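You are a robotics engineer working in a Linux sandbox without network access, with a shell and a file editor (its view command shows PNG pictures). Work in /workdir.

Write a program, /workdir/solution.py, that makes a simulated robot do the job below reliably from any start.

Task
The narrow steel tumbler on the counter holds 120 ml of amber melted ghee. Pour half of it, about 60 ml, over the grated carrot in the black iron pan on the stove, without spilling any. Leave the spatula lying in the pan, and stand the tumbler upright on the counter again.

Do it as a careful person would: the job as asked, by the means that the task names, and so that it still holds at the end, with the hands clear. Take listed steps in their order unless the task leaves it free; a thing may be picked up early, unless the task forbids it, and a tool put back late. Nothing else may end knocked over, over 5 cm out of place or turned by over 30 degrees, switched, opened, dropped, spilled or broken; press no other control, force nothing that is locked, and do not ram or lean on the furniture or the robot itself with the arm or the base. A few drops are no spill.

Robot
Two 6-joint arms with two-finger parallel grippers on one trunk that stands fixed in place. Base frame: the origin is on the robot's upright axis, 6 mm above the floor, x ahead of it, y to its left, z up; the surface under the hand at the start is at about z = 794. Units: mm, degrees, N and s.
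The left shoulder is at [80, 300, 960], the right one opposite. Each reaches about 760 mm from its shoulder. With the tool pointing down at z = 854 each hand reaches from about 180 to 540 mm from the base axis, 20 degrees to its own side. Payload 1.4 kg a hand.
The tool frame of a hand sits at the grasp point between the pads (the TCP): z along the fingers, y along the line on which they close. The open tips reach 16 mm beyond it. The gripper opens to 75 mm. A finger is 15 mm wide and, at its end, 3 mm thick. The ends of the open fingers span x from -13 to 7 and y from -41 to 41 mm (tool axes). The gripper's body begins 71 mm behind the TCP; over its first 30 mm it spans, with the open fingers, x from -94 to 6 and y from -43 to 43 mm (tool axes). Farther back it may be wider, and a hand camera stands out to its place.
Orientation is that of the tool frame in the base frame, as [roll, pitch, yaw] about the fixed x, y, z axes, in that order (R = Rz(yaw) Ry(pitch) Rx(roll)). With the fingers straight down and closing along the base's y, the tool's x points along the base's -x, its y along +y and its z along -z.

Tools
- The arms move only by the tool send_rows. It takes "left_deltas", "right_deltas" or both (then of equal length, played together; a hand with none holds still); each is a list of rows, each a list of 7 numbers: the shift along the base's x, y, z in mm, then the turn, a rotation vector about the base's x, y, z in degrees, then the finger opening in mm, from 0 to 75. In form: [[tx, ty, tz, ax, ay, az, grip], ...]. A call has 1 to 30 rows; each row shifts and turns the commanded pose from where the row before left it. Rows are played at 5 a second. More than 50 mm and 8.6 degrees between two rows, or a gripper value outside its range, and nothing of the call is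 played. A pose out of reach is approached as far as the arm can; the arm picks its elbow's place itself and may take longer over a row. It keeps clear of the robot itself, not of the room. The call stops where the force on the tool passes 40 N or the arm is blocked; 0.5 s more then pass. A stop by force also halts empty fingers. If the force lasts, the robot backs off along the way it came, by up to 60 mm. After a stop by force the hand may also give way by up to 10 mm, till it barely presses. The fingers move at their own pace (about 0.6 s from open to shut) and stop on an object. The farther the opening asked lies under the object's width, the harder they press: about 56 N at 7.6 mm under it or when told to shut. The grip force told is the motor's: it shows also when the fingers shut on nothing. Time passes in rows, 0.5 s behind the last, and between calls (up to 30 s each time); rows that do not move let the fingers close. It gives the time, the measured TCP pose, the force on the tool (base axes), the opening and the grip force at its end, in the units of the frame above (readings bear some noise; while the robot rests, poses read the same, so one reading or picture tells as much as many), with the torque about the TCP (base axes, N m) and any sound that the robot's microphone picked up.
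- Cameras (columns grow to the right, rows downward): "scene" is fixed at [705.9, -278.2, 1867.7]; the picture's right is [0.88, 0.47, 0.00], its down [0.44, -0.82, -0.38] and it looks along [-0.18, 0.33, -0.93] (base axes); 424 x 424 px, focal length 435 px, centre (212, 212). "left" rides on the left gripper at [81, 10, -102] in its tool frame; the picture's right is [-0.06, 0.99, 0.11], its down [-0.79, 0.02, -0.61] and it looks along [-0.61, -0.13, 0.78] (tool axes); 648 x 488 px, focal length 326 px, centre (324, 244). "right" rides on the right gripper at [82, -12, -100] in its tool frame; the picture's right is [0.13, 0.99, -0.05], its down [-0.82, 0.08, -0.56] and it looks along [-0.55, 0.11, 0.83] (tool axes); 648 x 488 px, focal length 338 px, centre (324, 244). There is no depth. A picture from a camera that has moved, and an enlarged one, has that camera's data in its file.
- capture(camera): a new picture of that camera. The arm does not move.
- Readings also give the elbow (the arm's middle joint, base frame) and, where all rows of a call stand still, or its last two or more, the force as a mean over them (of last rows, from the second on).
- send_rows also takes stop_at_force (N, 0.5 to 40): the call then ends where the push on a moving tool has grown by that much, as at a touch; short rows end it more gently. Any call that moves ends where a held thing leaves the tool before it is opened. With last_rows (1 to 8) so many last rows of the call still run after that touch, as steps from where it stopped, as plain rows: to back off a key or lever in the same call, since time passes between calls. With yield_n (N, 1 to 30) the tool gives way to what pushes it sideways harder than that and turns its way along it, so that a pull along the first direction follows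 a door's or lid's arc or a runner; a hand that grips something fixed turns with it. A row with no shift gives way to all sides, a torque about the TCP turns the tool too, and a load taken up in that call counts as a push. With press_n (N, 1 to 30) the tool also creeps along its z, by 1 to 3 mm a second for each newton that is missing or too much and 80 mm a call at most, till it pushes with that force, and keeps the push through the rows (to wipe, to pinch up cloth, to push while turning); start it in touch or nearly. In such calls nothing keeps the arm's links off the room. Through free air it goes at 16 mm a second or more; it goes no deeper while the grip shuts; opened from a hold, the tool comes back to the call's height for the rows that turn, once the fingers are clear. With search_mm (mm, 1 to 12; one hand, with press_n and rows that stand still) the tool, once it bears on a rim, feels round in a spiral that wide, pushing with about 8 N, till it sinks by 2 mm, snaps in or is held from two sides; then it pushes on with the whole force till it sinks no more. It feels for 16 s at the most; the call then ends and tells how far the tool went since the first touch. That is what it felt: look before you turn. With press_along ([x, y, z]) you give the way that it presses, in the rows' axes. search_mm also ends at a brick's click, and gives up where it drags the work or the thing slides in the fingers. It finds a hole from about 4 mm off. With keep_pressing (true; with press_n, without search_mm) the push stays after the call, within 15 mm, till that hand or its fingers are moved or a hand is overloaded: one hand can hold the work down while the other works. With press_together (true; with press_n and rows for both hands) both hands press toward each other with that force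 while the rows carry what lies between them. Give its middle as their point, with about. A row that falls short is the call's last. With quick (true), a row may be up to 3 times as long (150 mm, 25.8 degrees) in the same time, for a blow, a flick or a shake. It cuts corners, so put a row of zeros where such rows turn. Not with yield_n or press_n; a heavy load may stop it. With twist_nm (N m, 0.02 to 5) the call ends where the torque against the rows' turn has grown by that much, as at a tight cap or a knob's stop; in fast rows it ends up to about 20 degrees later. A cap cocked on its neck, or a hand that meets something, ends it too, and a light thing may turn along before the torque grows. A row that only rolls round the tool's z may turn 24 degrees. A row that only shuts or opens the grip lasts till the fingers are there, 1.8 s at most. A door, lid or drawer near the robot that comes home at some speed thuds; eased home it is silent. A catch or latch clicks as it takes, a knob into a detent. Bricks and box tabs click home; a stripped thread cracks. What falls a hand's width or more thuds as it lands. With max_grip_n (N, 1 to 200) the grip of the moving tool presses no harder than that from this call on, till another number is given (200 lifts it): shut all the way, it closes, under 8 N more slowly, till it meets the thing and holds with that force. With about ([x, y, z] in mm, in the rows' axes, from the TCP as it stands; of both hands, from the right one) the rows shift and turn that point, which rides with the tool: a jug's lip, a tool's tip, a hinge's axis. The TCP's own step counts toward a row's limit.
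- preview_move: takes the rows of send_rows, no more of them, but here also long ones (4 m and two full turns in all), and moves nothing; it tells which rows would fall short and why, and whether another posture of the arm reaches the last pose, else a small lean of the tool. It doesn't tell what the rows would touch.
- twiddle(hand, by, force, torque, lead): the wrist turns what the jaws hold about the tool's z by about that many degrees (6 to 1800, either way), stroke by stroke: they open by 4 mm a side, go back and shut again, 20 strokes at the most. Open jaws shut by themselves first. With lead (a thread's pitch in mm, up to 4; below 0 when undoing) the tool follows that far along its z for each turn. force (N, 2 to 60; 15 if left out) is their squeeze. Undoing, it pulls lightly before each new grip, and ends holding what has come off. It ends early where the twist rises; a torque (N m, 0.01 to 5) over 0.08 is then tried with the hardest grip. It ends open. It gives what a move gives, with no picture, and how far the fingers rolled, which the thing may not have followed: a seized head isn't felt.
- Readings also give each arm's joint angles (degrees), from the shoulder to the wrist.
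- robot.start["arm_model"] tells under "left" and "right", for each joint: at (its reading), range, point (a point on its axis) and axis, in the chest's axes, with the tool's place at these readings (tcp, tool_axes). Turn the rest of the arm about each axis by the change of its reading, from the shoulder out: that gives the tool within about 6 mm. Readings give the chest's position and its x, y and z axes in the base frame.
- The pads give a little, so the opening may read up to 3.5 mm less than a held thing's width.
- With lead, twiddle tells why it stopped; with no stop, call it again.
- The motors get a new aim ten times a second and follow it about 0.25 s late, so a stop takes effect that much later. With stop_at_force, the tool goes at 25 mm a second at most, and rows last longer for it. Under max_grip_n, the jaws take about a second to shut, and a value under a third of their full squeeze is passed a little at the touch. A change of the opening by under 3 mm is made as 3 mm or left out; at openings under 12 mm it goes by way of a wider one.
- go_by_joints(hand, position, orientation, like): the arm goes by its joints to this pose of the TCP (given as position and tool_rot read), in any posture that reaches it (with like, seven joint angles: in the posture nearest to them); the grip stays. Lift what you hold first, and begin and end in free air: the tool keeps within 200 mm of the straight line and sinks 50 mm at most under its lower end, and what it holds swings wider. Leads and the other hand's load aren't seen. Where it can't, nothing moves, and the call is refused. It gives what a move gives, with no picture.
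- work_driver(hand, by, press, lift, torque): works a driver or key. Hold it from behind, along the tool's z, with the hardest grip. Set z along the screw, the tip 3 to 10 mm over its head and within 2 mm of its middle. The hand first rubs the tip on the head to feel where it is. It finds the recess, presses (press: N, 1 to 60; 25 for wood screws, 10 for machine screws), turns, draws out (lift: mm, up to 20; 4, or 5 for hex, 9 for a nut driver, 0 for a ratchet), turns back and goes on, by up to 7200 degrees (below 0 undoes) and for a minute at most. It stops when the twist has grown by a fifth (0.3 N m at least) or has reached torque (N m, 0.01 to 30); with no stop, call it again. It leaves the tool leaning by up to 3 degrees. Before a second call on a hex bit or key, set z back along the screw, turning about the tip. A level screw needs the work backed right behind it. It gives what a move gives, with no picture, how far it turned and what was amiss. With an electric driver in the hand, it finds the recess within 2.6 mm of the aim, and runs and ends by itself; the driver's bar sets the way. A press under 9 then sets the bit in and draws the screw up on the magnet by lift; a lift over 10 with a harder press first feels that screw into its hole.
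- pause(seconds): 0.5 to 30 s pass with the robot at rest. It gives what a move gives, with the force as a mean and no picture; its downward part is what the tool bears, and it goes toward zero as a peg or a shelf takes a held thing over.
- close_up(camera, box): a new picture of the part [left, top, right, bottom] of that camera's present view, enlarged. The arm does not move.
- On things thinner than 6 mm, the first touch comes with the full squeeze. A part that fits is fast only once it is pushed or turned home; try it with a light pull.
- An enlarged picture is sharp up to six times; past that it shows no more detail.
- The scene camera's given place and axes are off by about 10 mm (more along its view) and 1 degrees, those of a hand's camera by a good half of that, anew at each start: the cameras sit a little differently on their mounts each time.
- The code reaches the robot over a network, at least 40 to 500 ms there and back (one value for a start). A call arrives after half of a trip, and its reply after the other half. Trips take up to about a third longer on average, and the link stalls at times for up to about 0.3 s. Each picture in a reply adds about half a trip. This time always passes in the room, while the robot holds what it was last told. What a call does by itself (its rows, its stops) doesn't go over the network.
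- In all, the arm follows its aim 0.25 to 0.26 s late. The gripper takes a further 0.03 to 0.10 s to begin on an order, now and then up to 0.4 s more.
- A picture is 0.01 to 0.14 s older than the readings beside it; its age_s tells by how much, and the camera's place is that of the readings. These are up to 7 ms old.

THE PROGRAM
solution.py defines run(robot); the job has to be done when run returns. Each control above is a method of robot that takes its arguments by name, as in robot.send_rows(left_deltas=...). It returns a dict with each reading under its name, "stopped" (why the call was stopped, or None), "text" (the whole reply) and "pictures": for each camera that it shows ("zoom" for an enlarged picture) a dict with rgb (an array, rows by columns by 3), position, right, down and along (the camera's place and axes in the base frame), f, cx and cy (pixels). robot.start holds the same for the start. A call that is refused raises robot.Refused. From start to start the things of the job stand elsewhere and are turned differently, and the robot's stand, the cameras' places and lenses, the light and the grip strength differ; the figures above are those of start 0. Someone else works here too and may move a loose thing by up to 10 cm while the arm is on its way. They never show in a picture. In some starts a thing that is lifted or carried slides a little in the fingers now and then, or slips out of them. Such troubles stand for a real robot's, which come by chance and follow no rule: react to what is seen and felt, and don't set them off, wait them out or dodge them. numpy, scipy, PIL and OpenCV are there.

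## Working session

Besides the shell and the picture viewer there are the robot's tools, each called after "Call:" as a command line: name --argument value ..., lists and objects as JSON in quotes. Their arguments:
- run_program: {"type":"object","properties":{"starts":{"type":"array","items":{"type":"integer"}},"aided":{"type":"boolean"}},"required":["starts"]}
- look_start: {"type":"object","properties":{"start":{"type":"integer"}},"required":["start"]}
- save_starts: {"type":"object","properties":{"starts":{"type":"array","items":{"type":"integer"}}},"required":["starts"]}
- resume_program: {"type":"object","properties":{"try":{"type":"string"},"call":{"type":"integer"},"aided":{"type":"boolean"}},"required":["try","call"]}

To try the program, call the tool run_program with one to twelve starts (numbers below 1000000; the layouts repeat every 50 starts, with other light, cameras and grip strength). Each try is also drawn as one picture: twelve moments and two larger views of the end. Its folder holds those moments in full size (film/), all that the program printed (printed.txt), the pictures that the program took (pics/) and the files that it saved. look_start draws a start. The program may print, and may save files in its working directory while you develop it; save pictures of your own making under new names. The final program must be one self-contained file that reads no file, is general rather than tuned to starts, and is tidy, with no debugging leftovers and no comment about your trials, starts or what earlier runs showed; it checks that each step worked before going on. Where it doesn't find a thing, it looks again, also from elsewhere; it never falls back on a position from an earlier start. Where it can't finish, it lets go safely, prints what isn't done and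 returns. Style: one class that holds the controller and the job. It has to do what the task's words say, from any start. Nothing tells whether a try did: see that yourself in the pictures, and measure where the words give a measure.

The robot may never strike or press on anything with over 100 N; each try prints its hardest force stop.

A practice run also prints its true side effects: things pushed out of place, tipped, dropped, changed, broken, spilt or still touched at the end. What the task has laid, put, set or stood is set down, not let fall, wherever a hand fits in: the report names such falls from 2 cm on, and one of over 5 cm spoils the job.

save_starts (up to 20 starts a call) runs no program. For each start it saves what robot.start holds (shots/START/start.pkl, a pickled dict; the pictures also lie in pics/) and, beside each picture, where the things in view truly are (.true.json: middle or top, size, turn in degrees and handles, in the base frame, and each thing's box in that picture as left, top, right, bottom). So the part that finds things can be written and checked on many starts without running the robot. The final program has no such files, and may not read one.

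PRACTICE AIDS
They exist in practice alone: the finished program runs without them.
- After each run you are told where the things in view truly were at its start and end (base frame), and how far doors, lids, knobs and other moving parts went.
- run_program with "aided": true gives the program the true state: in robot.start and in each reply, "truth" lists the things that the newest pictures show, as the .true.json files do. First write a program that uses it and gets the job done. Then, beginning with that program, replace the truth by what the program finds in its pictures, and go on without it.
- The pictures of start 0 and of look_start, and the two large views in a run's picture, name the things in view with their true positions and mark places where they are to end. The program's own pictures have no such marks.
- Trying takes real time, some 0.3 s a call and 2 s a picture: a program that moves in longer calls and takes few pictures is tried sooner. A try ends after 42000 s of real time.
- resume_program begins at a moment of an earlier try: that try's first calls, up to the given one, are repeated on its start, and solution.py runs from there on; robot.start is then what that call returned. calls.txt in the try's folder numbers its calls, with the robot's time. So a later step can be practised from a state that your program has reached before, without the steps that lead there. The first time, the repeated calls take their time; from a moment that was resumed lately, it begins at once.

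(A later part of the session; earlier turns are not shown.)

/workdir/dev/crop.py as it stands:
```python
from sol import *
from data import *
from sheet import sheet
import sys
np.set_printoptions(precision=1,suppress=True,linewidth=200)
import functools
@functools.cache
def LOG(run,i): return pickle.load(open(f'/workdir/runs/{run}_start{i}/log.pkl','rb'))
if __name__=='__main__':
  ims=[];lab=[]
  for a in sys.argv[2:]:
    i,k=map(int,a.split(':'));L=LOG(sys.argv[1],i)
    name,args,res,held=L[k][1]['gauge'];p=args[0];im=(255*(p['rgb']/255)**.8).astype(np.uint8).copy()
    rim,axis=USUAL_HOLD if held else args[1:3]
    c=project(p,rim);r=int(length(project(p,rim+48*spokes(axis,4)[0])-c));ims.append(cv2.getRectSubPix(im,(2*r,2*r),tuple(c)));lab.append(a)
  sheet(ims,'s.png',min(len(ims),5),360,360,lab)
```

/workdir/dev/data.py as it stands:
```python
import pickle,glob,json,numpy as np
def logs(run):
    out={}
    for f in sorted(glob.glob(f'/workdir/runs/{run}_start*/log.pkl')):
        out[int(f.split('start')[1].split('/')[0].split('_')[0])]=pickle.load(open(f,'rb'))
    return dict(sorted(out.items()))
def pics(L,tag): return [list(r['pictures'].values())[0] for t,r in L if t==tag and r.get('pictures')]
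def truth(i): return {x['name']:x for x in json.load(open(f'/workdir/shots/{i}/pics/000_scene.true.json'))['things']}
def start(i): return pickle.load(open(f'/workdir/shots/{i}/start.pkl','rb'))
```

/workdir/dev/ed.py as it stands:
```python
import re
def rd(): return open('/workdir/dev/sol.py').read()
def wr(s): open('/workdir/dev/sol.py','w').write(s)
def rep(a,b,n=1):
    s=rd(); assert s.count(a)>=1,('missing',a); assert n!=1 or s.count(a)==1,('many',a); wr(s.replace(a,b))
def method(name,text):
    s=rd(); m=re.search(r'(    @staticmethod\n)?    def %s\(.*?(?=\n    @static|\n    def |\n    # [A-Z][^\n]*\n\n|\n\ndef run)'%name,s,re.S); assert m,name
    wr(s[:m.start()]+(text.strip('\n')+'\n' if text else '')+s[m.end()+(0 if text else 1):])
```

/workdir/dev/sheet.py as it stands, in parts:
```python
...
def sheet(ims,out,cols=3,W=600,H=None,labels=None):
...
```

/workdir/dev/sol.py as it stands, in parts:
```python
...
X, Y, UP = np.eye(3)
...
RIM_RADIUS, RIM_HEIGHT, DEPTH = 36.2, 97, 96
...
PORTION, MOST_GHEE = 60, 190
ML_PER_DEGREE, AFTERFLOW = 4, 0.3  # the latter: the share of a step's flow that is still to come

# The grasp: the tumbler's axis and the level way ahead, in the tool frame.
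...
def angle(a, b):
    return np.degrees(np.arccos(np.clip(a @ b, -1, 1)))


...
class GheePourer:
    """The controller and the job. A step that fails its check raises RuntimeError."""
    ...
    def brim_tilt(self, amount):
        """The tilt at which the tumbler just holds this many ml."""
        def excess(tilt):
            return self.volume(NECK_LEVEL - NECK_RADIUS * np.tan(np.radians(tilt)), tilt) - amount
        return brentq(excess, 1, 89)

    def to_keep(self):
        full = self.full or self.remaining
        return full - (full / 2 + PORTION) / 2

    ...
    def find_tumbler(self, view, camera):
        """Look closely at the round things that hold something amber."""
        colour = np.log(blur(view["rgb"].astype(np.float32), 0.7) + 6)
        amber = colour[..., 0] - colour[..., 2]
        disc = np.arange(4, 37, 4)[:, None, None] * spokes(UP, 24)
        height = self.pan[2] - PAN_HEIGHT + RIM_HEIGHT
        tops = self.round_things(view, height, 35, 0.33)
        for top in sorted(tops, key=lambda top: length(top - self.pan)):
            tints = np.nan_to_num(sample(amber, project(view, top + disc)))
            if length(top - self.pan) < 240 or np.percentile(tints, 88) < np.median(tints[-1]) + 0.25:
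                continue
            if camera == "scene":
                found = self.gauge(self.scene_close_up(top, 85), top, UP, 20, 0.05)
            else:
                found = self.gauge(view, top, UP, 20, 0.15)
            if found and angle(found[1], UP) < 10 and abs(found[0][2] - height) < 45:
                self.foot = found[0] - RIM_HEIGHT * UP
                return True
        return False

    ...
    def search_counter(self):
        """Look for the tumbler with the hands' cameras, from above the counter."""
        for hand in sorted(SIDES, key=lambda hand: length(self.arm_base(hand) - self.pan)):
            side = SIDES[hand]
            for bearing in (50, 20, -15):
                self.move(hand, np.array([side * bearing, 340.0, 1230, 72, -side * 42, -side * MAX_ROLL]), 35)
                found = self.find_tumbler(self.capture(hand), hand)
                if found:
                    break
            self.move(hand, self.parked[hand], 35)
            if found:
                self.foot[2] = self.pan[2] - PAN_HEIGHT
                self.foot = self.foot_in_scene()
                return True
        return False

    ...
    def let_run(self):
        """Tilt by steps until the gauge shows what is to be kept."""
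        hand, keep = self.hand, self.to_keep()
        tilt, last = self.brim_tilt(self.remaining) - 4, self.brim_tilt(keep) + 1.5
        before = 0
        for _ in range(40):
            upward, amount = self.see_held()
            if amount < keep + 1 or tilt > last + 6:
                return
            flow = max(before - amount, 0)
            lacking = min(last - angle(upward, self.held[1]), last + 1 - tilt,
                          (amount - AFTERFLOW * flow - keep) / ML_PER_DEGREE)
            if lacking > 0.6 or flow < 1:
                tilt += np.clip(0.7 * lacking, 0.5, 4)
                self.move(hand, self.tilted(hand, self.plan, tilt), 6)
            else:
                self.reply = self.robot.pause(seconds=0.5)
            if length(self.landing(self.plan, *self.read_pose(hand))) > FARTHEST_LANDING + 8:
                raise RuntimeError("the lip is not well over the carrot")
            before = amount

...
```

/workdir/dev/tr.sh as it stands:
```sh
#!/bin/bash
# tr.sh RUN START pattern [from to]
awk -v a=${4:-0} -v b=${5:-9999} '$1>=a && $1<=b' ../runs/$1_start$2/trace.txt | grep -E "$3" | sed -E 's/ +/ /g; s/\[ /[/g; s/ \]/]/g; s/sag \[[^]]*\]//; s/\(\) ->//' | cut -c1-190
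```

Call:
run_program --starts '[119,118,106,107,122,126,139,113]' --aided true

```text
start 119: the program ran to its end; ended at 169 s after 140 calls; force stops 0; side effects: none; picture: runs/015_start119/film.png
truly, at the start (base frame, mm): steel tumbler middle [376.0, -177.0, 854.0], turned 104.0 degrees; kadai pan middle [753.0, -25.0, 1001.0], turned -95.0 degrees; teaspoon middle [518.0, -324.0, 812.0], turned -69.0 degrees; left burner knob middle [595.0, 404.0, 860.0], turned to 0.0 degrees (shut 0.0, open 180.0); steel sugar bowl middle [557.0, -477.0, 823.0], turned -80.0 degrees; steel cashew bowl middle [500.0, -572.0, 823.0], turned -95.0 degrees; right burner knob middle [557.0, -21.0, 860.0], turned to 0.0 degrees (shut 0.0, open 180.0); ghee canister lid middle [688.0, -480.0, 875.0], turned -96.0 degrees; steel spatula middle [591.0, -82.0, 1025.0], turned 6.0 degrees; ghee canister middle [688.0, -480.0, 843.0], turned -96.0 degrees; steel milk pot middle [738.0, -335.0, 856.0], turned -132.0 degrees; steel raisin bowl middle [471.0, -665.0, 823.0], turned -95.0 degrees; gas stove middle [757.0, 184.0, 853.0], turned -95.0 degrees; cardamom canister lid middle [663.0, -592.0, 855.0], turned -95.0 degrees; cardamom canister middle [663.0, -592.0, 833.0], turned -95.0 degrees; drip ring middle [790.0, 386.0, 898.0], turned -95.0 degrees
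truly, at the end (base frame, mm): steel tumbler middle [379.0, -176.0, 854.0], turned 101.0 degrees; kadai pan middle [753.0, -25.0, 1001.0], turned -95.0 degrees; steel raisin bowl middle [471.0, -665.0, 823.0], turned -95.0 degrees; dish cloth middle [444.0, 729.0, 806.0], its own corners [[304.0, 901.0, 806.0], [274.0, 600.0, 807.0], [576.0, 565.0, 806.0], [605.0, 866.0, 808.0]], 100% lying open; steel cashew bowl middle [500.0, -572.0, 823.0], turned -95.0 degrees; steel sugar bowl middle [557.0, -477.0, 823.0], turned -80.0 degrees
truly, parts that move: left burner knob turns from 0 (shut) to 180 (open) degrees: 0 at the start, 0 to 0 on the way, 0 at the end; right burner knob turns from 0 (shut) to 180 (open) degrees: 0 at the start, 0 to 0 on the way, 0 at the end
Trouble: there is no room to take the tumbler.
Trouble: there is no room to take the tumbler.
Done: about 54 of 120 ml are poured, and the tumbler stands.

start 118: the program ran to its end; ended at 186 s after 120 calls; force stops 0; side effects: none; picture: runs/015_start118/film.png
truly, at the start (base frame, mm): steel tumbler middle [394.0, -183.0, 844.0], turned 160.0 degrees; kadai pan middle [762.0, 60.0, 991.0], turned -90.0 degrees; teaspoon middle [464.0, -426.0, 802.0], turned 18.0 degrees; left burner knob middle [564.0, 472.0, 850.0], turned to 0.0 degrees (shut 0.0, open 180.0); steel sugar bowl middle [576.0, -483.0, 813.0], turned -40.0 degrees; right burner knob middle [566.0, 46.0, 850.0], turned to 0.0 degrees (shut 0.0, open 180.0); steel milk pot middle [707.0, -290.0, 846.0], turned -137.0 degrees; ghee canister lid middle [698.0, -450.0, 865.0], turned -57.0 degrees; ghee canister middle [698.0, -450.0, 833.0], turned -57.0 degrees; gas stove middle [747.0, 268.0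, 843.0], turned -90.0 degrees; steel spatula middle [606.0, -12.0, 1015.0], turned 11.0 degrees; drip ring middle [760.0, 473.0, 888.0], turned -90.0 degrees; pan support middle [760.0, 473.0, 901.0], turned -90.0 degrees; burner head middle [760.0, 473.0, 901.0], turned -90.0 degrees; cardamom canister middle [682.0, -595.0, 823.0], turned -90.0 degrees; drip ring middle [762.0, 47.0, 888.0], turned -90.0 degrees
truly, at the end (base frame, mm): steel tumbler middle [432.0, -125.0, 844.0], turned 153.0 degrees; kadai pan middle [762.0, 61.0, 991.0], turned -90.0 degrees; teaspoon middle [464.0, -426.0, 802.0], turned 18.0 degrees; left burner knob middle [564.0, 472.0, 850.0], turned to 0.0 degrees (shut 0.0, open 180.0); steel cashew bowl middle [517.0, -591.0, 813.0], turned -90.0 degrees; steel sugar bowl middle [576.0, -483.0, 813.0], turned -40.0 degrees; steel raisin bowl middle [498.0, -686.0, 813.0], turned -90.0 degrees; ghee canister lid middle [698.0, -450.0, 865.0], turned -57.0 degrees; dish cloth middle [383.0, 782.0, 796.0], its own corners [[227.0, 940.0, 796.0], [226.0, 637.0, 797.0], [530.0, 631.0, 796.0], [531.0, 933.0, 798.0]], 100% lying open; ghee canister middle [698.0, -450.0, 833.0], turned -57.0 degrees; cardamom canister lid middle [682.0, -595.0, 845.0], turned -90.0 degrees; cardamom canister middle [682.0, -595.0, 823.0], turned -90.0 degrees
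truly, parts that move: left burner knob turns from 0 (shut) to 180 (open) degrees: 0 at the start, 0 to 0 on the way, 0 at the end; right burner knob turns from 0 (shut) to 180 (open) degrees: 0 at the start, 0 to 0 on the way, 0 at the end
Done: about 55 of 119 ml are poured, and the tumbler stands.

start 106: the program ran to its end; ended at 212 s after 122 calls; force stops 0; side effects: none; picture: runs/015_start106/film.png
truly, at the start (base frame, mm): steel tumbler middle [409.0, -171.0, 859.0], turned 41.0 degrees; kadai pan middle [748.0, 80.0, 1005.0], turned -87.0 degrees; steel sugar bowl middle [577.0, -360.0, 827.0], turned -117.0 degrees; teaspoon middle [591.0, -232.0, 816.0], turned -69.0 degrees; left burner knob middle [531.0, 482.0, 864.0], turned to 0.0 degrees (shut 0.0, open 180.0); steel cashew bowl middle [575.0, -497.0, 827.0], turned -87.0 degrees; right burner knob middle [553.0, 57.0, 864.0], turned to 0.0 degrees (shut 0.0, open 180.0); gas stove middle [723.0, 287.0, 857.0], turned -87.0 degrees; steel milk pot middle [728.0, -243.0, 861.0], turned -48.0 degrees; steel raisin bowl middle [560.0, -593.0, 827.0], turned -87.0 degrees; drip ring middle [726.0, 492.0, 902.0], turned -87.0 degrees; pan support middle [726.0, 492.0, 916.0], turned -87.0 degrees; burner head middle [726.0, 492.0, 916.0], turned -87.0 degrees; cardamom canister lid middle [740.0, -493.0, 859.0], turned -87.0 degrees; steel spatula middle [595.0, 0.0, 1029.0], turned 14.0 degrees; cardamom canister middle [740.0, -493.0, 837.0], turned -87.0 degrees
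truly, at the end (base frame, mm): steel tumbler middle [409.0, -153.0, 859.0], turned 33.0 degrees; kadai pan middle [748.0, 81.0, 1005.0], turned -87.0 degrees; left burner knob middle [531.0, 482.0, 864.0], turned to 0.0 degrees (shut 0.0, open 180.0); steel cashew bowl middle [575.0, -497.0, 827.0], turned -87.0 degrees; steel sugar bowl middle [577.0, -360.0, 827.0], turned -117.0 degrees; steel raisin bowl middle [560.0, -593.0, 827.0], turned -87.0 degrees; teaspoon middle [591.0, -232.0, 816.0], turned -69.0 degrees; burner head middle [726.0, 492.0, 916.0], turned -87.0 degrees; pan support middle [726.0, 492.0, 916.0], turned -87.0 degrees; drip ring middle [726.0, 492.0, 902.0], turned -87.0 degrees
truly, parts that move: left burner knob turns from 0 (shut) to 180 (open) degrees: 0 at the start, 0 to 0 on the way, 0 at the end; right burner knob turns from 0 (shut) to 180 (open) degrees: 0 at the start, 0 to 0 on the way, 0 at the end
Done: about 56 of 119 ml are poured, and the tumbler stands.

start 107: the program ran to its end; ended at 137 s after 81 calls; force stops 0; side effects: none; picture: runs/015_start107/film.png
truly, at the start (base frame, mm): steel tumbler middle [440.0, -65.0, 847.0], turned 170.0 degrees; kadai pan middle [750.0, 166.0, 994.0], turned -85.0 degrees; teaspoon middle [472.0, -307.0, 805.0], turned -12.0 degrees; steel sugar bowl middle [489.0, -406.0, 816.0], turned -85.0 degrees; steel milk pot middle [580.0, -196.0, 850.0], turned -72.0 degrees; right burner knob middle [556.0, 135.0, 853.0], turned to 0.0 degrees (shut 0.0, open 180.0); steel cashew bowl middle [474.0, -513.0, 816.0], turned -85.0 degrees; left burner knob middle [516.0, 559.0, 853.0], turned to 0.0 degrees (shut 0.0, open 180.0); ghee canister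 lid middle [688.0, -398.0, 868.0], turned -48.0 degrees; ghee canister middle [688.0, -398.0, 836.0], turned -48.0 degrees; cardamom canister lid middle [638.0, -502.0, 848.0], turned -85.0 degrees; cardamom canister middle [638.0, -502.0, 826.0], turned -85.0 degrees; steel raisin bowl middle [463.0, -609.0, 816.0], turned -85.0 degrees; gas stove middle [716.0, 372.0, 846.0], turned -85.0 degrees; steel spatula middle [601.0, 80.0, 1018.0], turned 16.0 degrees; sugar canister lid middle [781.0, -276.0, 913.0], turned -33.0 degrees
truly, at the end (base frame, mm): steel tumbler middle [444.0, -69.0, 847.0], turned 164.0 degrees; kadai pan middle [750.0, 167.0, 994.0], turned -85.0 degrees; steel cashew bowl middle [474.0, -513.0, 816.0], turned -85.0 degrees; steel sugar bowl middle [489.0, -406.0, 816.0], turned -85.0 degrees; left burner knob middle [516.0, 559.0, 853.0], turned to 0.0 degrees (shut 0.0, open 180.0); steel raisin bowl middle [463.0, -609.0, 816.0], turned -85.0 degrees; teaspoon middle [472.0, -307.0, 805.0], turned -12.0 degrees; cardamom canister lid middle [638.0, -502.0, 848.0], turned -85.0 degrees; cardamom canister middle [638.0, -502.0, 826.0], turned -85.0 degrees; ghee canister lid middle [688.0, -398.0, 868.0], turned -48.0 degrees; steel milk pot middle [580.0, -196.0, 850.0], turned -72.0 degrees; steel serving bowl middle [618.0, -655.0, 831.0], turned -85.0 degrees; ghee canister middle [688.0, -398.0, 836.0], turned -48.0 degrees; right burner knob middle [556.0, 135.0, 853.0], turned to 0.0 degrees (shut 0.0, open 180.0); burner head middle [711.0, 577.0, 905.0], turned -85.0 degrees; pan support middle [711.0, 577.0, 904.0], turned -85.0 degrees
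truly, parts that move: right burner knob turns from 0 (shut) to 180 (open) degrees: 0 at the start, 0 to 0 on the way, 0 at the end; left burner knob turns from 0 (shut) to 180 (open) degrees: 0 at the start, 0 to 0 on the way, 0 at the end
Done: about 60 of 120 ml are poured, and the tumbler stands.

start 122: the program ran to its end; ended at 147 s after 85 calls; force stops 0; side effects: none; picture: runs/015_start122/film.png
truly, at the start (base frame, mm): steel tumbler middle [405.0, -134.0, 846.0], turned -92.0 degrees; kadai pan middle [768.0, 192.0, 993.0], turned -83.0 degrees; teaspoon middle [558.0, -297.0, 804.0], turned 34.0 degrees; right burner knob middle [576.0, 155.0, 852.0], turned to 0.0 degrees (shut 0.0, open 180.0); left burner knob middle [525.0, 578.0, 852.0], turned to 0.0 degrees (shut 0.0, open 180.0); steel sugar bowl middle [713.0, -390.0, 815.0], turned -90.0 degrees; steel cashew bowl middle [648.0, -512.0, 815.0], turned -83.0 degrees; steel spatula middle [622.0, 102.0, 1017.0], turned 18.0 degrees; gas stove middle [730.0, 397.0, 845.0], turned -83.0 degrees; pan support middle [770.0, 178.0, 905.0], turned -83.0 degrees; drip ring middle [770.0, 178.0, 890.0], turned -83.0 degrees; steel milk pot middle [772.0, -177.0, 848.0], turned -133.0 degrees; steel raisin bowl middle [640.0, -609.0, 815.0], turned -83.0 degrees; drip ring middle [719.0, 601.0, 890.0], turned -83.0 degrees; pan support middle [719.0, 601.0, 903.0], turned -83.0 degrees; burner head middle [719.0, 601.0, 903.0], turned -83.0 degrees
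truly, at the end (base frame, mm): steel tumbler middle [442.0, -74.0, 846.0], turned -91.0 degrees; kadai pan middle [769.0, 192.0, 993.0], turned -83.0 degrees; left burner knob middle [525.0, 578.0, 852.0], turned to 0.0 degrees (shut 0.0, open 180.0); teaspoon middle [558.0, -297.0, 804.0], turned 34.0 degrees; steel cashew bowl middle [648.0, -512.0, 815.0], turned -83.0 degrees; right burner knob middle [576.0, 155.0, 852.0], turned to 0.0 degrees (shut 0.0, open 180.0); steel raisin bowl middle [640.0, -609.0, 815.0], turned -83.0 degrees
truly, parts that move: right burner knob turns from 0 (shut) to 180 (open) degrees: 0 at the start, 0 to 0 on the way, 0 at the end; left burner knob turns from 0 (shut) to 180 (open) degrees: 0 at the start, 0 to 0 on the way, 0 at the end
Done: about 55 of 119 ml are poured, and the tumbler stands.

start 126: the program ran to its end; ended at 120 s after 96 calls; force stops 0; side effects: none; picture: runs/015_start126/film.png
truly, at the start (base frame, mm): steel tumbler middle [357.0, -7.0, 853.0], turned -35.0 degrees; kadai pan middle [732.0, 192.0, 1000.0], turned -87.0 degrees; steel sugar bowl middle [558.0, -259.0, 822.0], turned -76.0 degrees; steel cashew bowl middle [557.0, -378.0, 822.0], turned -87.0 degrees; right burner knob middle [537.0, 169.0, 859.0], turned to 0.0 degrees (shut 0.0, open 180.0); steel raisin bowl middle [542.0, -474.0, 822.0], turned -87.0 degrees; teaspoon middle [530.0, -133.0, 811.0], turned 23.0 degrees; steel spatula middle [579.0, 113.0, 1024.0], turned 14.0 degrees; left burner knob middle [515.0, 594.0, 859.0], turned to 0.0 degrees (shut 0.0, open 180.0); gas stove middle [707.0, 399.0, 851.0], turned -87.0 degrees; cardamom canister lid middle [722.0, -374.0, 853.0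], turned -87.0 degrees; cardamom canister middle [722.0, -374.0, 831.0], turned -87.0 degrees; pan support middle [732.0, 179.0, 911.0], turned -87.0 degrees; ghee canister lid middle [765.0, -256.0, 873.0], turned -133.0 degrees; ghee canister middle [765.0, -256.0, 841.0], turned -133.0 degrees; steel serving bowl middle [695.0, -526.0, 836.0], turned -87.0 degrees
truly, at the end (base frame, mm): steel tumbler middle [337.0, 8.0, 853.0], turned -34.0 degrees; kadai pan middle [732.0, 193.0, 1000.0], turned -87.0 degrees; left burner knob middle [515.0, 594.0, 859.0], turned to 0.0 degrees (shut 0.0, open 180.0); steel raisin bowl middle [542.0, -474.0, 822.0], turned -87.0 degrees; steel cashew bowl middle [557.0, -378.0, 822.0], turned -87.0 degrees; steel sugar bowl middle [558.0, -259.0, 822.0], turned -76.0 degrees; right burner knob middle [537.0, 169.0, 859.0], turned to 0.0 degrees (shut 0.0, open 180.0); gas stove middle [707.0, 399.0, 851.0], turned -87.0 degrees; steel serving bowl middle [695.0, -526.0, 836.0], turned -87.0 degrees; steel spatula middle [579.0, 114.0, 1023.0], turned 13.0 degrees; pan support middle [711.0, 604.0, 910.0], turned -87.0 degrees; drip ring middle [711.0, 604.0, 897.0], turned -87.0 degrees
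truly, parts that move: right burner knob turns from 0 (shut) to 180 (open) degrees: 0 at the start, 0 to 0 on the way, 0 at the end; left burner knob turns from 0 (shut) to 180 (open) degrees: 0 at the start, 0 to 0 on the way, 0 at the end
Done: about 56 of 120 ml are poured, and the tumbler stands.

start 139: the program ran to its end; ended at 144 s after 80 calls; force stops 0; side effects: none; picture: runs/015_start139/film.png
truly, at the start (base frame, mm): steel tumbler middle [321.0, -67.0, 845.0], turned 74.0 degrees; kadai pan middle [765.0, 128.0, 992.0], turned -84.0 degrees; teaspoon middle [386.0, -327.0, 803.0], turned -28.0 degrees; steel milk pot middle [546.0, -307.0, 847.0], turned -42.0 degrees; steel sugar bowl middle [457.0, -452.0, 814.0], turned -84.0 degrees; left burner knob middle [528.0, 519.0, 851.0], turned to 0.0 degrees (shut 0.0, open 180.0); right burner knob middle [572.0, 95.0, 851.0], turned to 0.0 degrees (shut 0.0, open 180.0); ghee canister lid middle [627.0, -444.0, 866.0], turned -84.0 degrees; steel cashew bowl middle [443.0, -559.0, 814.0], turned -84.0 degrees; ghee canister middle [627.0, -444.0, 833.0], turned -84.0 degrees; cardamom canister lid middle [607.0, -547.0, 846.0], turned -84.0 degrees; cardamom canister middle [607.0, -547.0, 823.0], turned -84.0 degrees; gas stove middle [730.0, 334.0, 844.0], turned -84.0 degrees; steel raisin bowl middle [432.0, -655.0, 814.0], turned -84.0 degrees; steel spatula middle [617.0, 41.0, 1016.0], turned 17.0 degrees; drip ring middle [723.0, 539.0, 889.0], turned -84.0 degrees
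truly, at the end (base frame, mm): steel tumbler middle [323.0, -72.0, 845.0], turned 73.0 degrees; kadai pan middle [765.0, 129.0, 992.0], turned -84.0 degrees; steel sugar bowl middle [457.0, -452.0, 814.0], turned -84.0 degrees; teaspoon middle [386.0, -327.0, 803.0], turned -28.0 degrees; steel cashew bowl middle [443.0, -559.0, 814.0], turned -84.0 degrees; left burner knob middle [528.0, 519.0, 851.0], turned to 0.0 degrees (shut 0.0, open 180.0); steel raisin bowl middle [432.0, -655.0, 814.0], turned -84.0 degrees; steel milk pot middle [546.0, -307.0, 847.0], turned -42.0 degrees; ghee canister lid middle [627.0, -444.0, 866.0], turned -84.0 degrees; cardamom canister lid middle [607.0, -547.0, 846.0], turned -84.0 degrees; ghee canister middle [627.0, -444.0, 833.0], turned -84.0 degrees; cardamom canister middle [607.0, -547.0, 823.0], turned -84.0 degrees; steel serving bowl middle [588.0, -700.0, 829.0], turned -84.0 degrees; pan support middle [723.0, 539.0, 902.0], turned -84.0 degrees; drip ring middle [723.0, 539.0, 889.0], turned -84.0 degrees
truly, parts that move: left burner knob turns from 0 (shut) to 180 (open) degrees: 0 at the start, 0 to 0 on the way, 0 at the end; right burner knob turns from 0 (shut) to 180 (open) degrees: 0 at the start, 0 to 0 on the way, 0 at the end
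Done: about 60 of 118 ml are poured, and the tumbler stands.

start 113: the program ran to its end; ended at 103 s after 80 calls; force stops 0; side effects: none; picture: runs/015_start113/film.png
truly, at the start (base frame, mm): steel tumbler middle [362.0, -50.0, 848.0], turned 135.0 degrees; kadai pan middle [748.0, 29.0, 995.0], turned -92.0 degrees; steel milk pot middle [524.0, -333.0, 851.0], turned -92.0 degrees; teaspoon middle [310.0, -391.0, 806.0], turned -14.0 degrees; steel sugar bowl middle [401.0, -504.0, 817.0], turned -92.0 degrees; left burner knob middle [568.0, 449.0, 854.0], turned to 0.0 degrees (shut 0.0, open 180.0); ghee canister lid middle [571.0, -520.0, 869.0], turned -92.0 degrees; ghee canister middle [571.0, -520.0, 837.0], turned -92.0 degrees; steel cashew bowl middle [372.0, -608.0, 817.0], turned -92.0 degrees; right burner knob middle [552.0, 23.0, 854.0], turned to 0.0 degrees (shut 0.0, open 180.0); cardamom canister lid middle [537.0, -619.0, 849.0], turned -92.0 degrees; gas stove middle [742.0, 238.0, 847.0], turned -92.0 degrees; cardamom canister middle [537.0, -619.0, 827.0], turned -92.0 degrees; sugar canister lid middle [729.0, -427.0, 914.0], turned -127.0 degrees; sugar canister middle [729.0, -427.0, 859.0], turned -127.0 degrees; steel spatula middle [589.0, -37.0, 1019.0], turned 9.0 degrees
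truly, at the end (base frame, mm): steel tumbler middle [348.0, -51.0, 848.0], turned 136.0 degrees; kadai pan middle [748.0, 29.0, 995.0], turned -92.0 degrees; teaspoon middle [310.0, -391.0, 806.0], turned -14.0 degrees; steel sugar bowl middle [401.0, -504.0, 817.0], turned -92.0 degrees; steel cashew bowl middle [372.0, -608.0, 817.0], turned -92.0 degrees; steel milk pot middle [524.0, -333.0, 851.0], turned -92.0 degrees; ghee canister lid middle [571.0, -520.0, 869.0], turned -92.0 degrees; left burner knob middle [568.0, 449.0, 854.0], turned to 0.0 degrees (shut 0.0, open 180.0); cardamom canister lid middle [537.0, -619.0, 849.0], turned -92.0 degrees; ghee canister middle [571.0, -520.0, 837.0], turned -92.0 degrees; steel raisin bowl middle [349.0, -702.0, 817.0], turned -92.0 degrees; cardamom canister middle [537.0, -619.0, 827.0], turned -92.0 degrees; dish cloth middle [400.0, 766.0, 800.0], its own corners [[251.0, 931.0, 800.0], [237.0, 628.0, 801.0], [541.0, 609.0, 800.0], [554.0, 911.0, 802.0]], 100% lying open; steel serving bowl middle [496.0, -767.0, 832.0], turned -92.0 degrees; sugar canister lid middle [729.0, -427.0, 914.0], turned -127.0 degrees
truly, parts that move: left burner knob turns from 0 (shut) to 180 (open) degrees: 0 at the start, 0 to 0 on the way, 0 at the end; right burner knob turns from 0 (shut) to 180 (open) degrees: 0 at the start, 0 to 0 on the way, 0 at the end
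Done: about 58 of 118 ml are poured, and the tumbler stands.
```

```bash
cd /workdir/dev; ./tr.sh 015 119 'gauge|survey|search|find_ring' 0 60 | cut -c1-170; ./tr.sh 015 119 'gauge|survey|search|find_ring' 112 160 | cut -c1-170; python sm.py 015 119 118 106 107 122 126 139 113
```

```text
6 t7 find_ring ([758.3 -42.8 1020.1] 0.23454766) 
7 t7 gauge 
11 t11 find_ring ([758.4 -43.2 1020.1] 0.23727137) 
12 t11 gauge 
16 t15 find_ring ([758.4 -43.2 1020.1] 0.23525646) 
17 t15 gauge 
19 t20 gauge 
19 t20 gauge ([972.9 -551.3 -292.3] u[37.3 -3.6 -43.3] 0.24) tilt 0.0 true 0
21 t25 search_counter True 
21 t25 survey pan [758.4 -43.2 1020.1] foot [514.5 -519.8 817.7] pots (([746. -334. 922.7] 88) ([624. -670. 922.7] 88) ([486. -622. 899.7] 48) ([694. -474. 899.7] 48) ([5
23 t25 find_ring ([758.5 -43.2 1020.1] 0.23340547) 
24 t25 gauge 
26 t25 find_ring ([755.1 -41.5 1027.8] 0.23143058) 
27 t25 gauge 
29 t25 find_ring ([755.5 -41.7 1027.8] 0.23996074) 
30 t25 gauge 
32 t33 gauge ([972.5 -550.7 -292.1] u[38.2 -3. -42.6] 0.23) tilt 0.0 true 0
34 t37 search_counter True 
34 t37 survey pan [755.5 -41.7 1027.8] foot [516.7 -521.8 825.3] pots (([746. -328. 930.3] 88) ([624. -664. 930.3] 88) ([488. -616. 907.3] 48) ([694. -468. 907.3] 48) ([5
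36 t37 find_ring ([755.5 -41.3 1027.8] 0.23787093) 
37 t37 gauge 
39 t37 find_ring ([754.9 -41.2 1027.8] 0.23484646) 
40 t37 gauge 
42 t37 find_ring ([758.4 -43.7 1020.1] 0.2310653) 
43 t37 gauge 
45 t45 gauge 
45 t45 gauge 
45 t45 gauge 
47 t48 gauge ([909.2 -171.5 -379.2] u[42.5 -1.8 -38.3] 119.21) tilt 0.0 true 0
49 t52 search_counter True 
49 t52 survey pan [758.4 -43.7 1020.1] foot [386.5 -184.2 800.9] pots (([748. -344. 905.9] 88) ([514. -546. 882.9] 48) ([568. -456. 882.9] 48))
53 t59 find_ring ([388.2 -181.6 904.6] 0.4668602) 
54 t59 gauge ([87.4 -11.9 -62.7] u[-0.3 3.3 57.2] 117.84) tilt 0.0 true 0
56 t63 gauge ([42.4 5.8 -9.8] u[0. -0.3 57.3] 118.51) tilt 0.0 true 0
58 t64 gauge ([41.4 1.3 -11.1] u[0.1 0.1 57.3] 118.57) tilt 0.0 true 0
60 t66 gauge ([19.8 0.2 13.6] u[0.2 -0.3 57.3] 118.47) tilt 0.0 true 0
112 t137 gauge ([-6.5 -0.1 35.4] u[0.9 -0.7 57.3] 65.32) tilt 0.3 true 1
122 t146 gauge ([-6.8 1.5 38.] u[3.5 -0.6 57.2] 64.70) tilt 0.0 true 0
129 t158 find_ring ([758. -43. 1020.1] 0.23834407) 
130 t158 gauge 
132 t158 find_ring ([758.3 -43.3 1020.1] 0.23873675) 
133 t158 gauge 
135 t158 find_ring ([758.8 -43.4 1020.1] 0.23717776) 
136 t158 gauge 
138 t164 gauge ([972.2 -551.5 -291.7] u[36.9 -3.2 -43.7] 0.27) tilt 0.0 true 0
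140 t169 search_counter True 
140 t169 survey pan [758.8 -43.4 1020.1] foot [514.5 -520. 817.7] pots (([746. -334. 922.7] 88) ([624. -670. 922.7] 88) ([486. -622. 899.7] 48) ([694. -474. 899.7] 48) ([
119 : 7:NONE 12:NONE 17:NONE 19:NONE 24:NONE 27:NONE 30:NONE 37:NONE 40:NONE 43:NONE 45:NONE 45:NONE 45:NONE H65<-6,0,35|1,0>120 H69<-6,-1,36|1,-1>120 (right 111 sh -10,9,1) 123@26/25 P[-12,-5,1] m102 121@33/35 P[-10,-6,1] m100 122@39/41 P[-5,0,-2] m88 121@45/48 120@48/51 128@52/54 112@57/59 93@61/63 76@64/65 68@65/66 65@65/66 63@65/66 61@65/66 60@65/66 land -96,5 <-7,-0,36> H112<-6,-0,35|1,-1>65 130:NONE 133:NONE 136:NONE rooms [(26, 85), (27, 87), (27, 106)] 

118 : H21<-6,0,35|1,0>119 H24<-6,0,35|1,0>119 (right 103 sh 3,28,2) H28<-6,0,35|1,0>119 H62<-6,-0,35|1,-0>118 H66<-6,-0,35|1,-0>118 (left 115 sh 3,20,5) 120@30/30 P[8,12,11] m142 119@34/37 P[10,11,10] m142 119@40/43 P[8,13,13] m141 116@48/49 115@52/53 109@55/57 89@59/61 72@63/65 64@64/66 58@64/66 land -57,38 <-0,0,24> H101<-2,0,26|11,1>64 rooms [(26, 84), (26, 114), (30, 113)] 

106 : H26<-7,0,39|0,1>119 H30<-7,0,40|0,1>119 (left 115 sh -3,-13,-1) 121@27/26 P[-1,-1,-13] m147 119@34/37 P[-1,0,-12] m147 118@41/43 P[-0,0,-12] m147 116@48/49 115@51/52 113@55/56 99@60/61 75@63/65 60@63/67 land -40,47 <-6,1,41> H63<-7,0,39|-0,1>66 62@39/38 P[-0,1,-12] m154 63@48/48 P[1,2,-12] m154 64@53/55 P[1,1,-12] m154 61@59/61 64@60/61 64@62/63 61@61/63 61@61/63 64@62/63 63@63/64 63@64/65 62@64/65 60@64/65 land -50,28 <-7,1,40> H104<-7,-0,40|0,1>63 rooms [(15, 83), (24, 87), (25, 79)] 

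107 : H23<-8,-1,37|0,-2>120 H27<-8,-1,37|0,-2>120 (left 115 sh -6,-8,9) 129@26/27 P[-11,10,-1] m155 119@33/35 P[-10,10,-1] m154 119@40/42 P[-8,10,-2] m154 120@46/48 117@50/52 118@55/56 94@58/60 87@63/64 63@66/68 55@66/68 land -49,28 <10,-1,16> H62<10,-0,23|8,0>60 rooms [(16, 43), (30, 41), (34, 45)] 

122 : H27<-8,-2,36|0,-2>119 H31<-8,-2,36|0,-2>119 (left 111 sh 1,-41,-5) 117@27/28 P[-5,-26,-27] m150 117@34/36 P[-2,-26,-27] m149 117@41/43 P[-2,-26,-26] m149 115@47/49 118@50/53 116@54/57 95@60/61 74@63/65 63@64/67 53@63/67 land -48,27 <-1,-1,26> H66<-4,-2,43|2,-0>64 rooms [(18, 49), (28, 60), (30, 17)] 

126 : H25<-7,0,35|1,-1>120 H29<-6,0,35|1,-1>120 (left -115 sh 6,-7,-6) 122@26/25 P[12,-6,-22] m145 125@34/34 P[15,-10,-25] m145 121@38/41 P[15,-10,-25] m145 120@44/47 120@47/50 120@51/54 113@56/58 99@60/62 80@64/65 72@65/66 68@65/66 65@65/66 64@65/66 63@65/66 62@65/66 61@66/66 60@66/67 land -53,24 <-7,0,36> H77<-7,-0,35|1,-1>64 rooms [(25, 28), (26, 46), (30, 17)] 

139 : H23<-7,1,34|1,-0>118 H27<-7,1,35|1,-0>117 (left -115 sh -25,-9,-3) 116@25/26 P[10,-14,-39] m124 123@33/36 P[-10,-3,-22] m134 124@41/44 P[-11,-3,-21] m134 123@47/50 122@51/54 115@55/58 91@61/62 70@65/66 61@66/68 57@66/68 land -64,24 <-7,1,33> H62<-6,1,35|1,-0>58 rooms [(23, 45), (27, 41), (28, 37)] 

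113 : H21<-8,0,36|1,-0>118 H25<-7,0,36|1,-0>118 (left -115 sh 4,12,-13) 121@26/26 P[24,16,-26] m97 121@34/36 P[18,19,-22] m106 121@40/43 P[17,20,-21] m106 121@46/49 121@50/53 120@54/56 107@58/61 83@64/65 72@66/67 62@67/68 59@67/68 land -75,27 <-8,-0,35> H62<-7,0,36|1,-0>60 rooms [(28, 39), (28, 43), (29, 35)] 
```

```bash
cd /workdir/dev; cp sol.py sol_v5.py; cat > e43.py <<'E'
from ed import *
rep('''            if found and angle(found[1], UP) < 10 and abs(found[0][2] - height) < 45:
                self.foot = found[0] - RIM_HEIGHT * UP
                return True
''','''            if not found:
                continue
            rim, axis, _, amount = found
            if angle(axis, UP) < 10 and abs(rim[2] - height) < 45 and amount > self.remaining / 3:
                self.foot = rim - RIM_HEIGHT * UP
                return True
''')
rep('''        hand, keep = self.hand, self.to_keep()
        tilt, last = self.brim_tilt(self.remaining) - 4, self.brim_tilt(keep) + 1.5
''','''        hand, keep = self.hand, self.to_keep() - UNSEEN
        tilt, last = self.brim_tilt(self.remaining) - 4, self.brim_tilt(keep) + 0.8
''')
rep('''ML_PER_DEGREE, AFTERFLOW = 4, 0.3  # the latter: the share of a step's flow that is still to come
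''','''ML_PER_DEGREE = 4
AFTERFLOW = 0.3  # the share of a step's flow that is still to come
UNSEEN = 3  # the ml that the gauge misses in the tilted tumbler
''')
E
python e43.py; awk 'length>110' sol.py; cat sol.py wrap.py > ../solution.py; python - <<'E'
from crop import *
G=GheePourer.__new__(GheePourer)
print([(v,round(G.brim_tilt(v),1)) for v in (120,70,65,60,57,55,50)])
L=LOG('015',119)
ims=[L[k][1]['pictures'][c]['rgb'] for k,c in ((7,'zoom'),(19,'right'),(47,'right'))]
sheet(ims,'s.png',3,600,452,['7','19','47'])
E
```

```text
[(120, 52.0), (70, 63.2), (65, 64.3), (60, 65.4), (57, 66.0), (55, 66.5), (50, 67.7)]
```

View /workdir/dev/s.png

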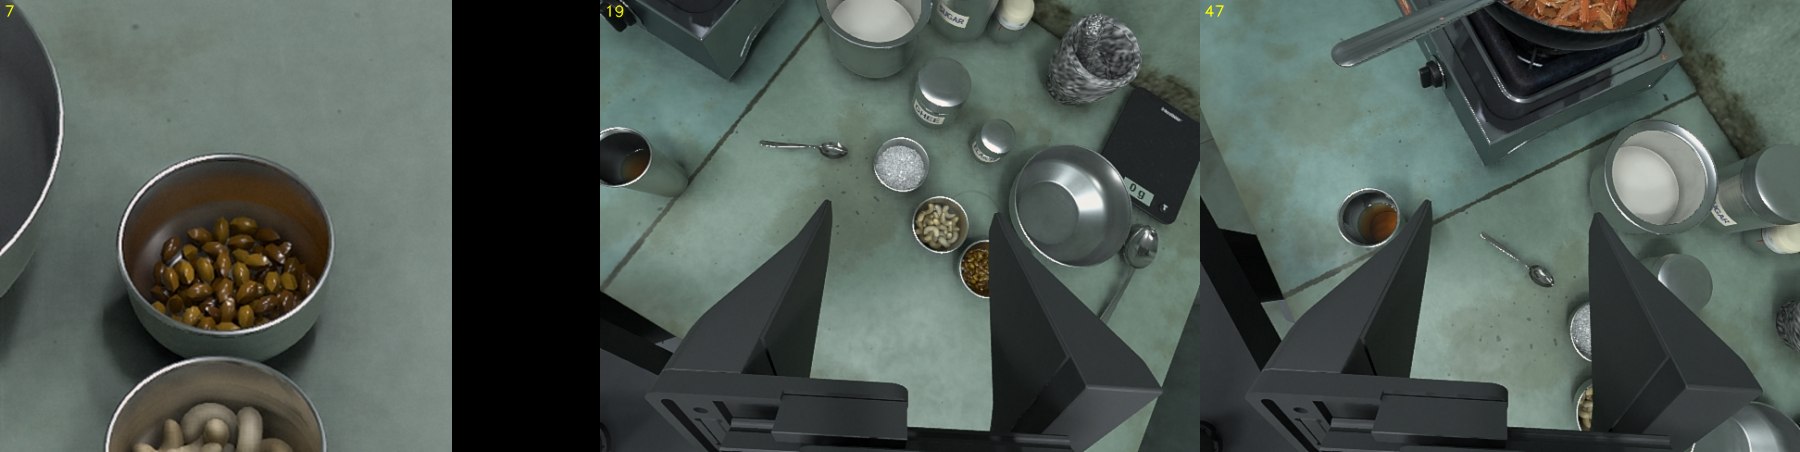

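```bash
cd /workdir/dev; python - <<'E'
from ed import *
rep("for bearing in (50, 20, -15):","for bearing in (20, -15, 50):")
E
cat sol.py wrap.py > ../solution.py
```

```text
(no output)
```

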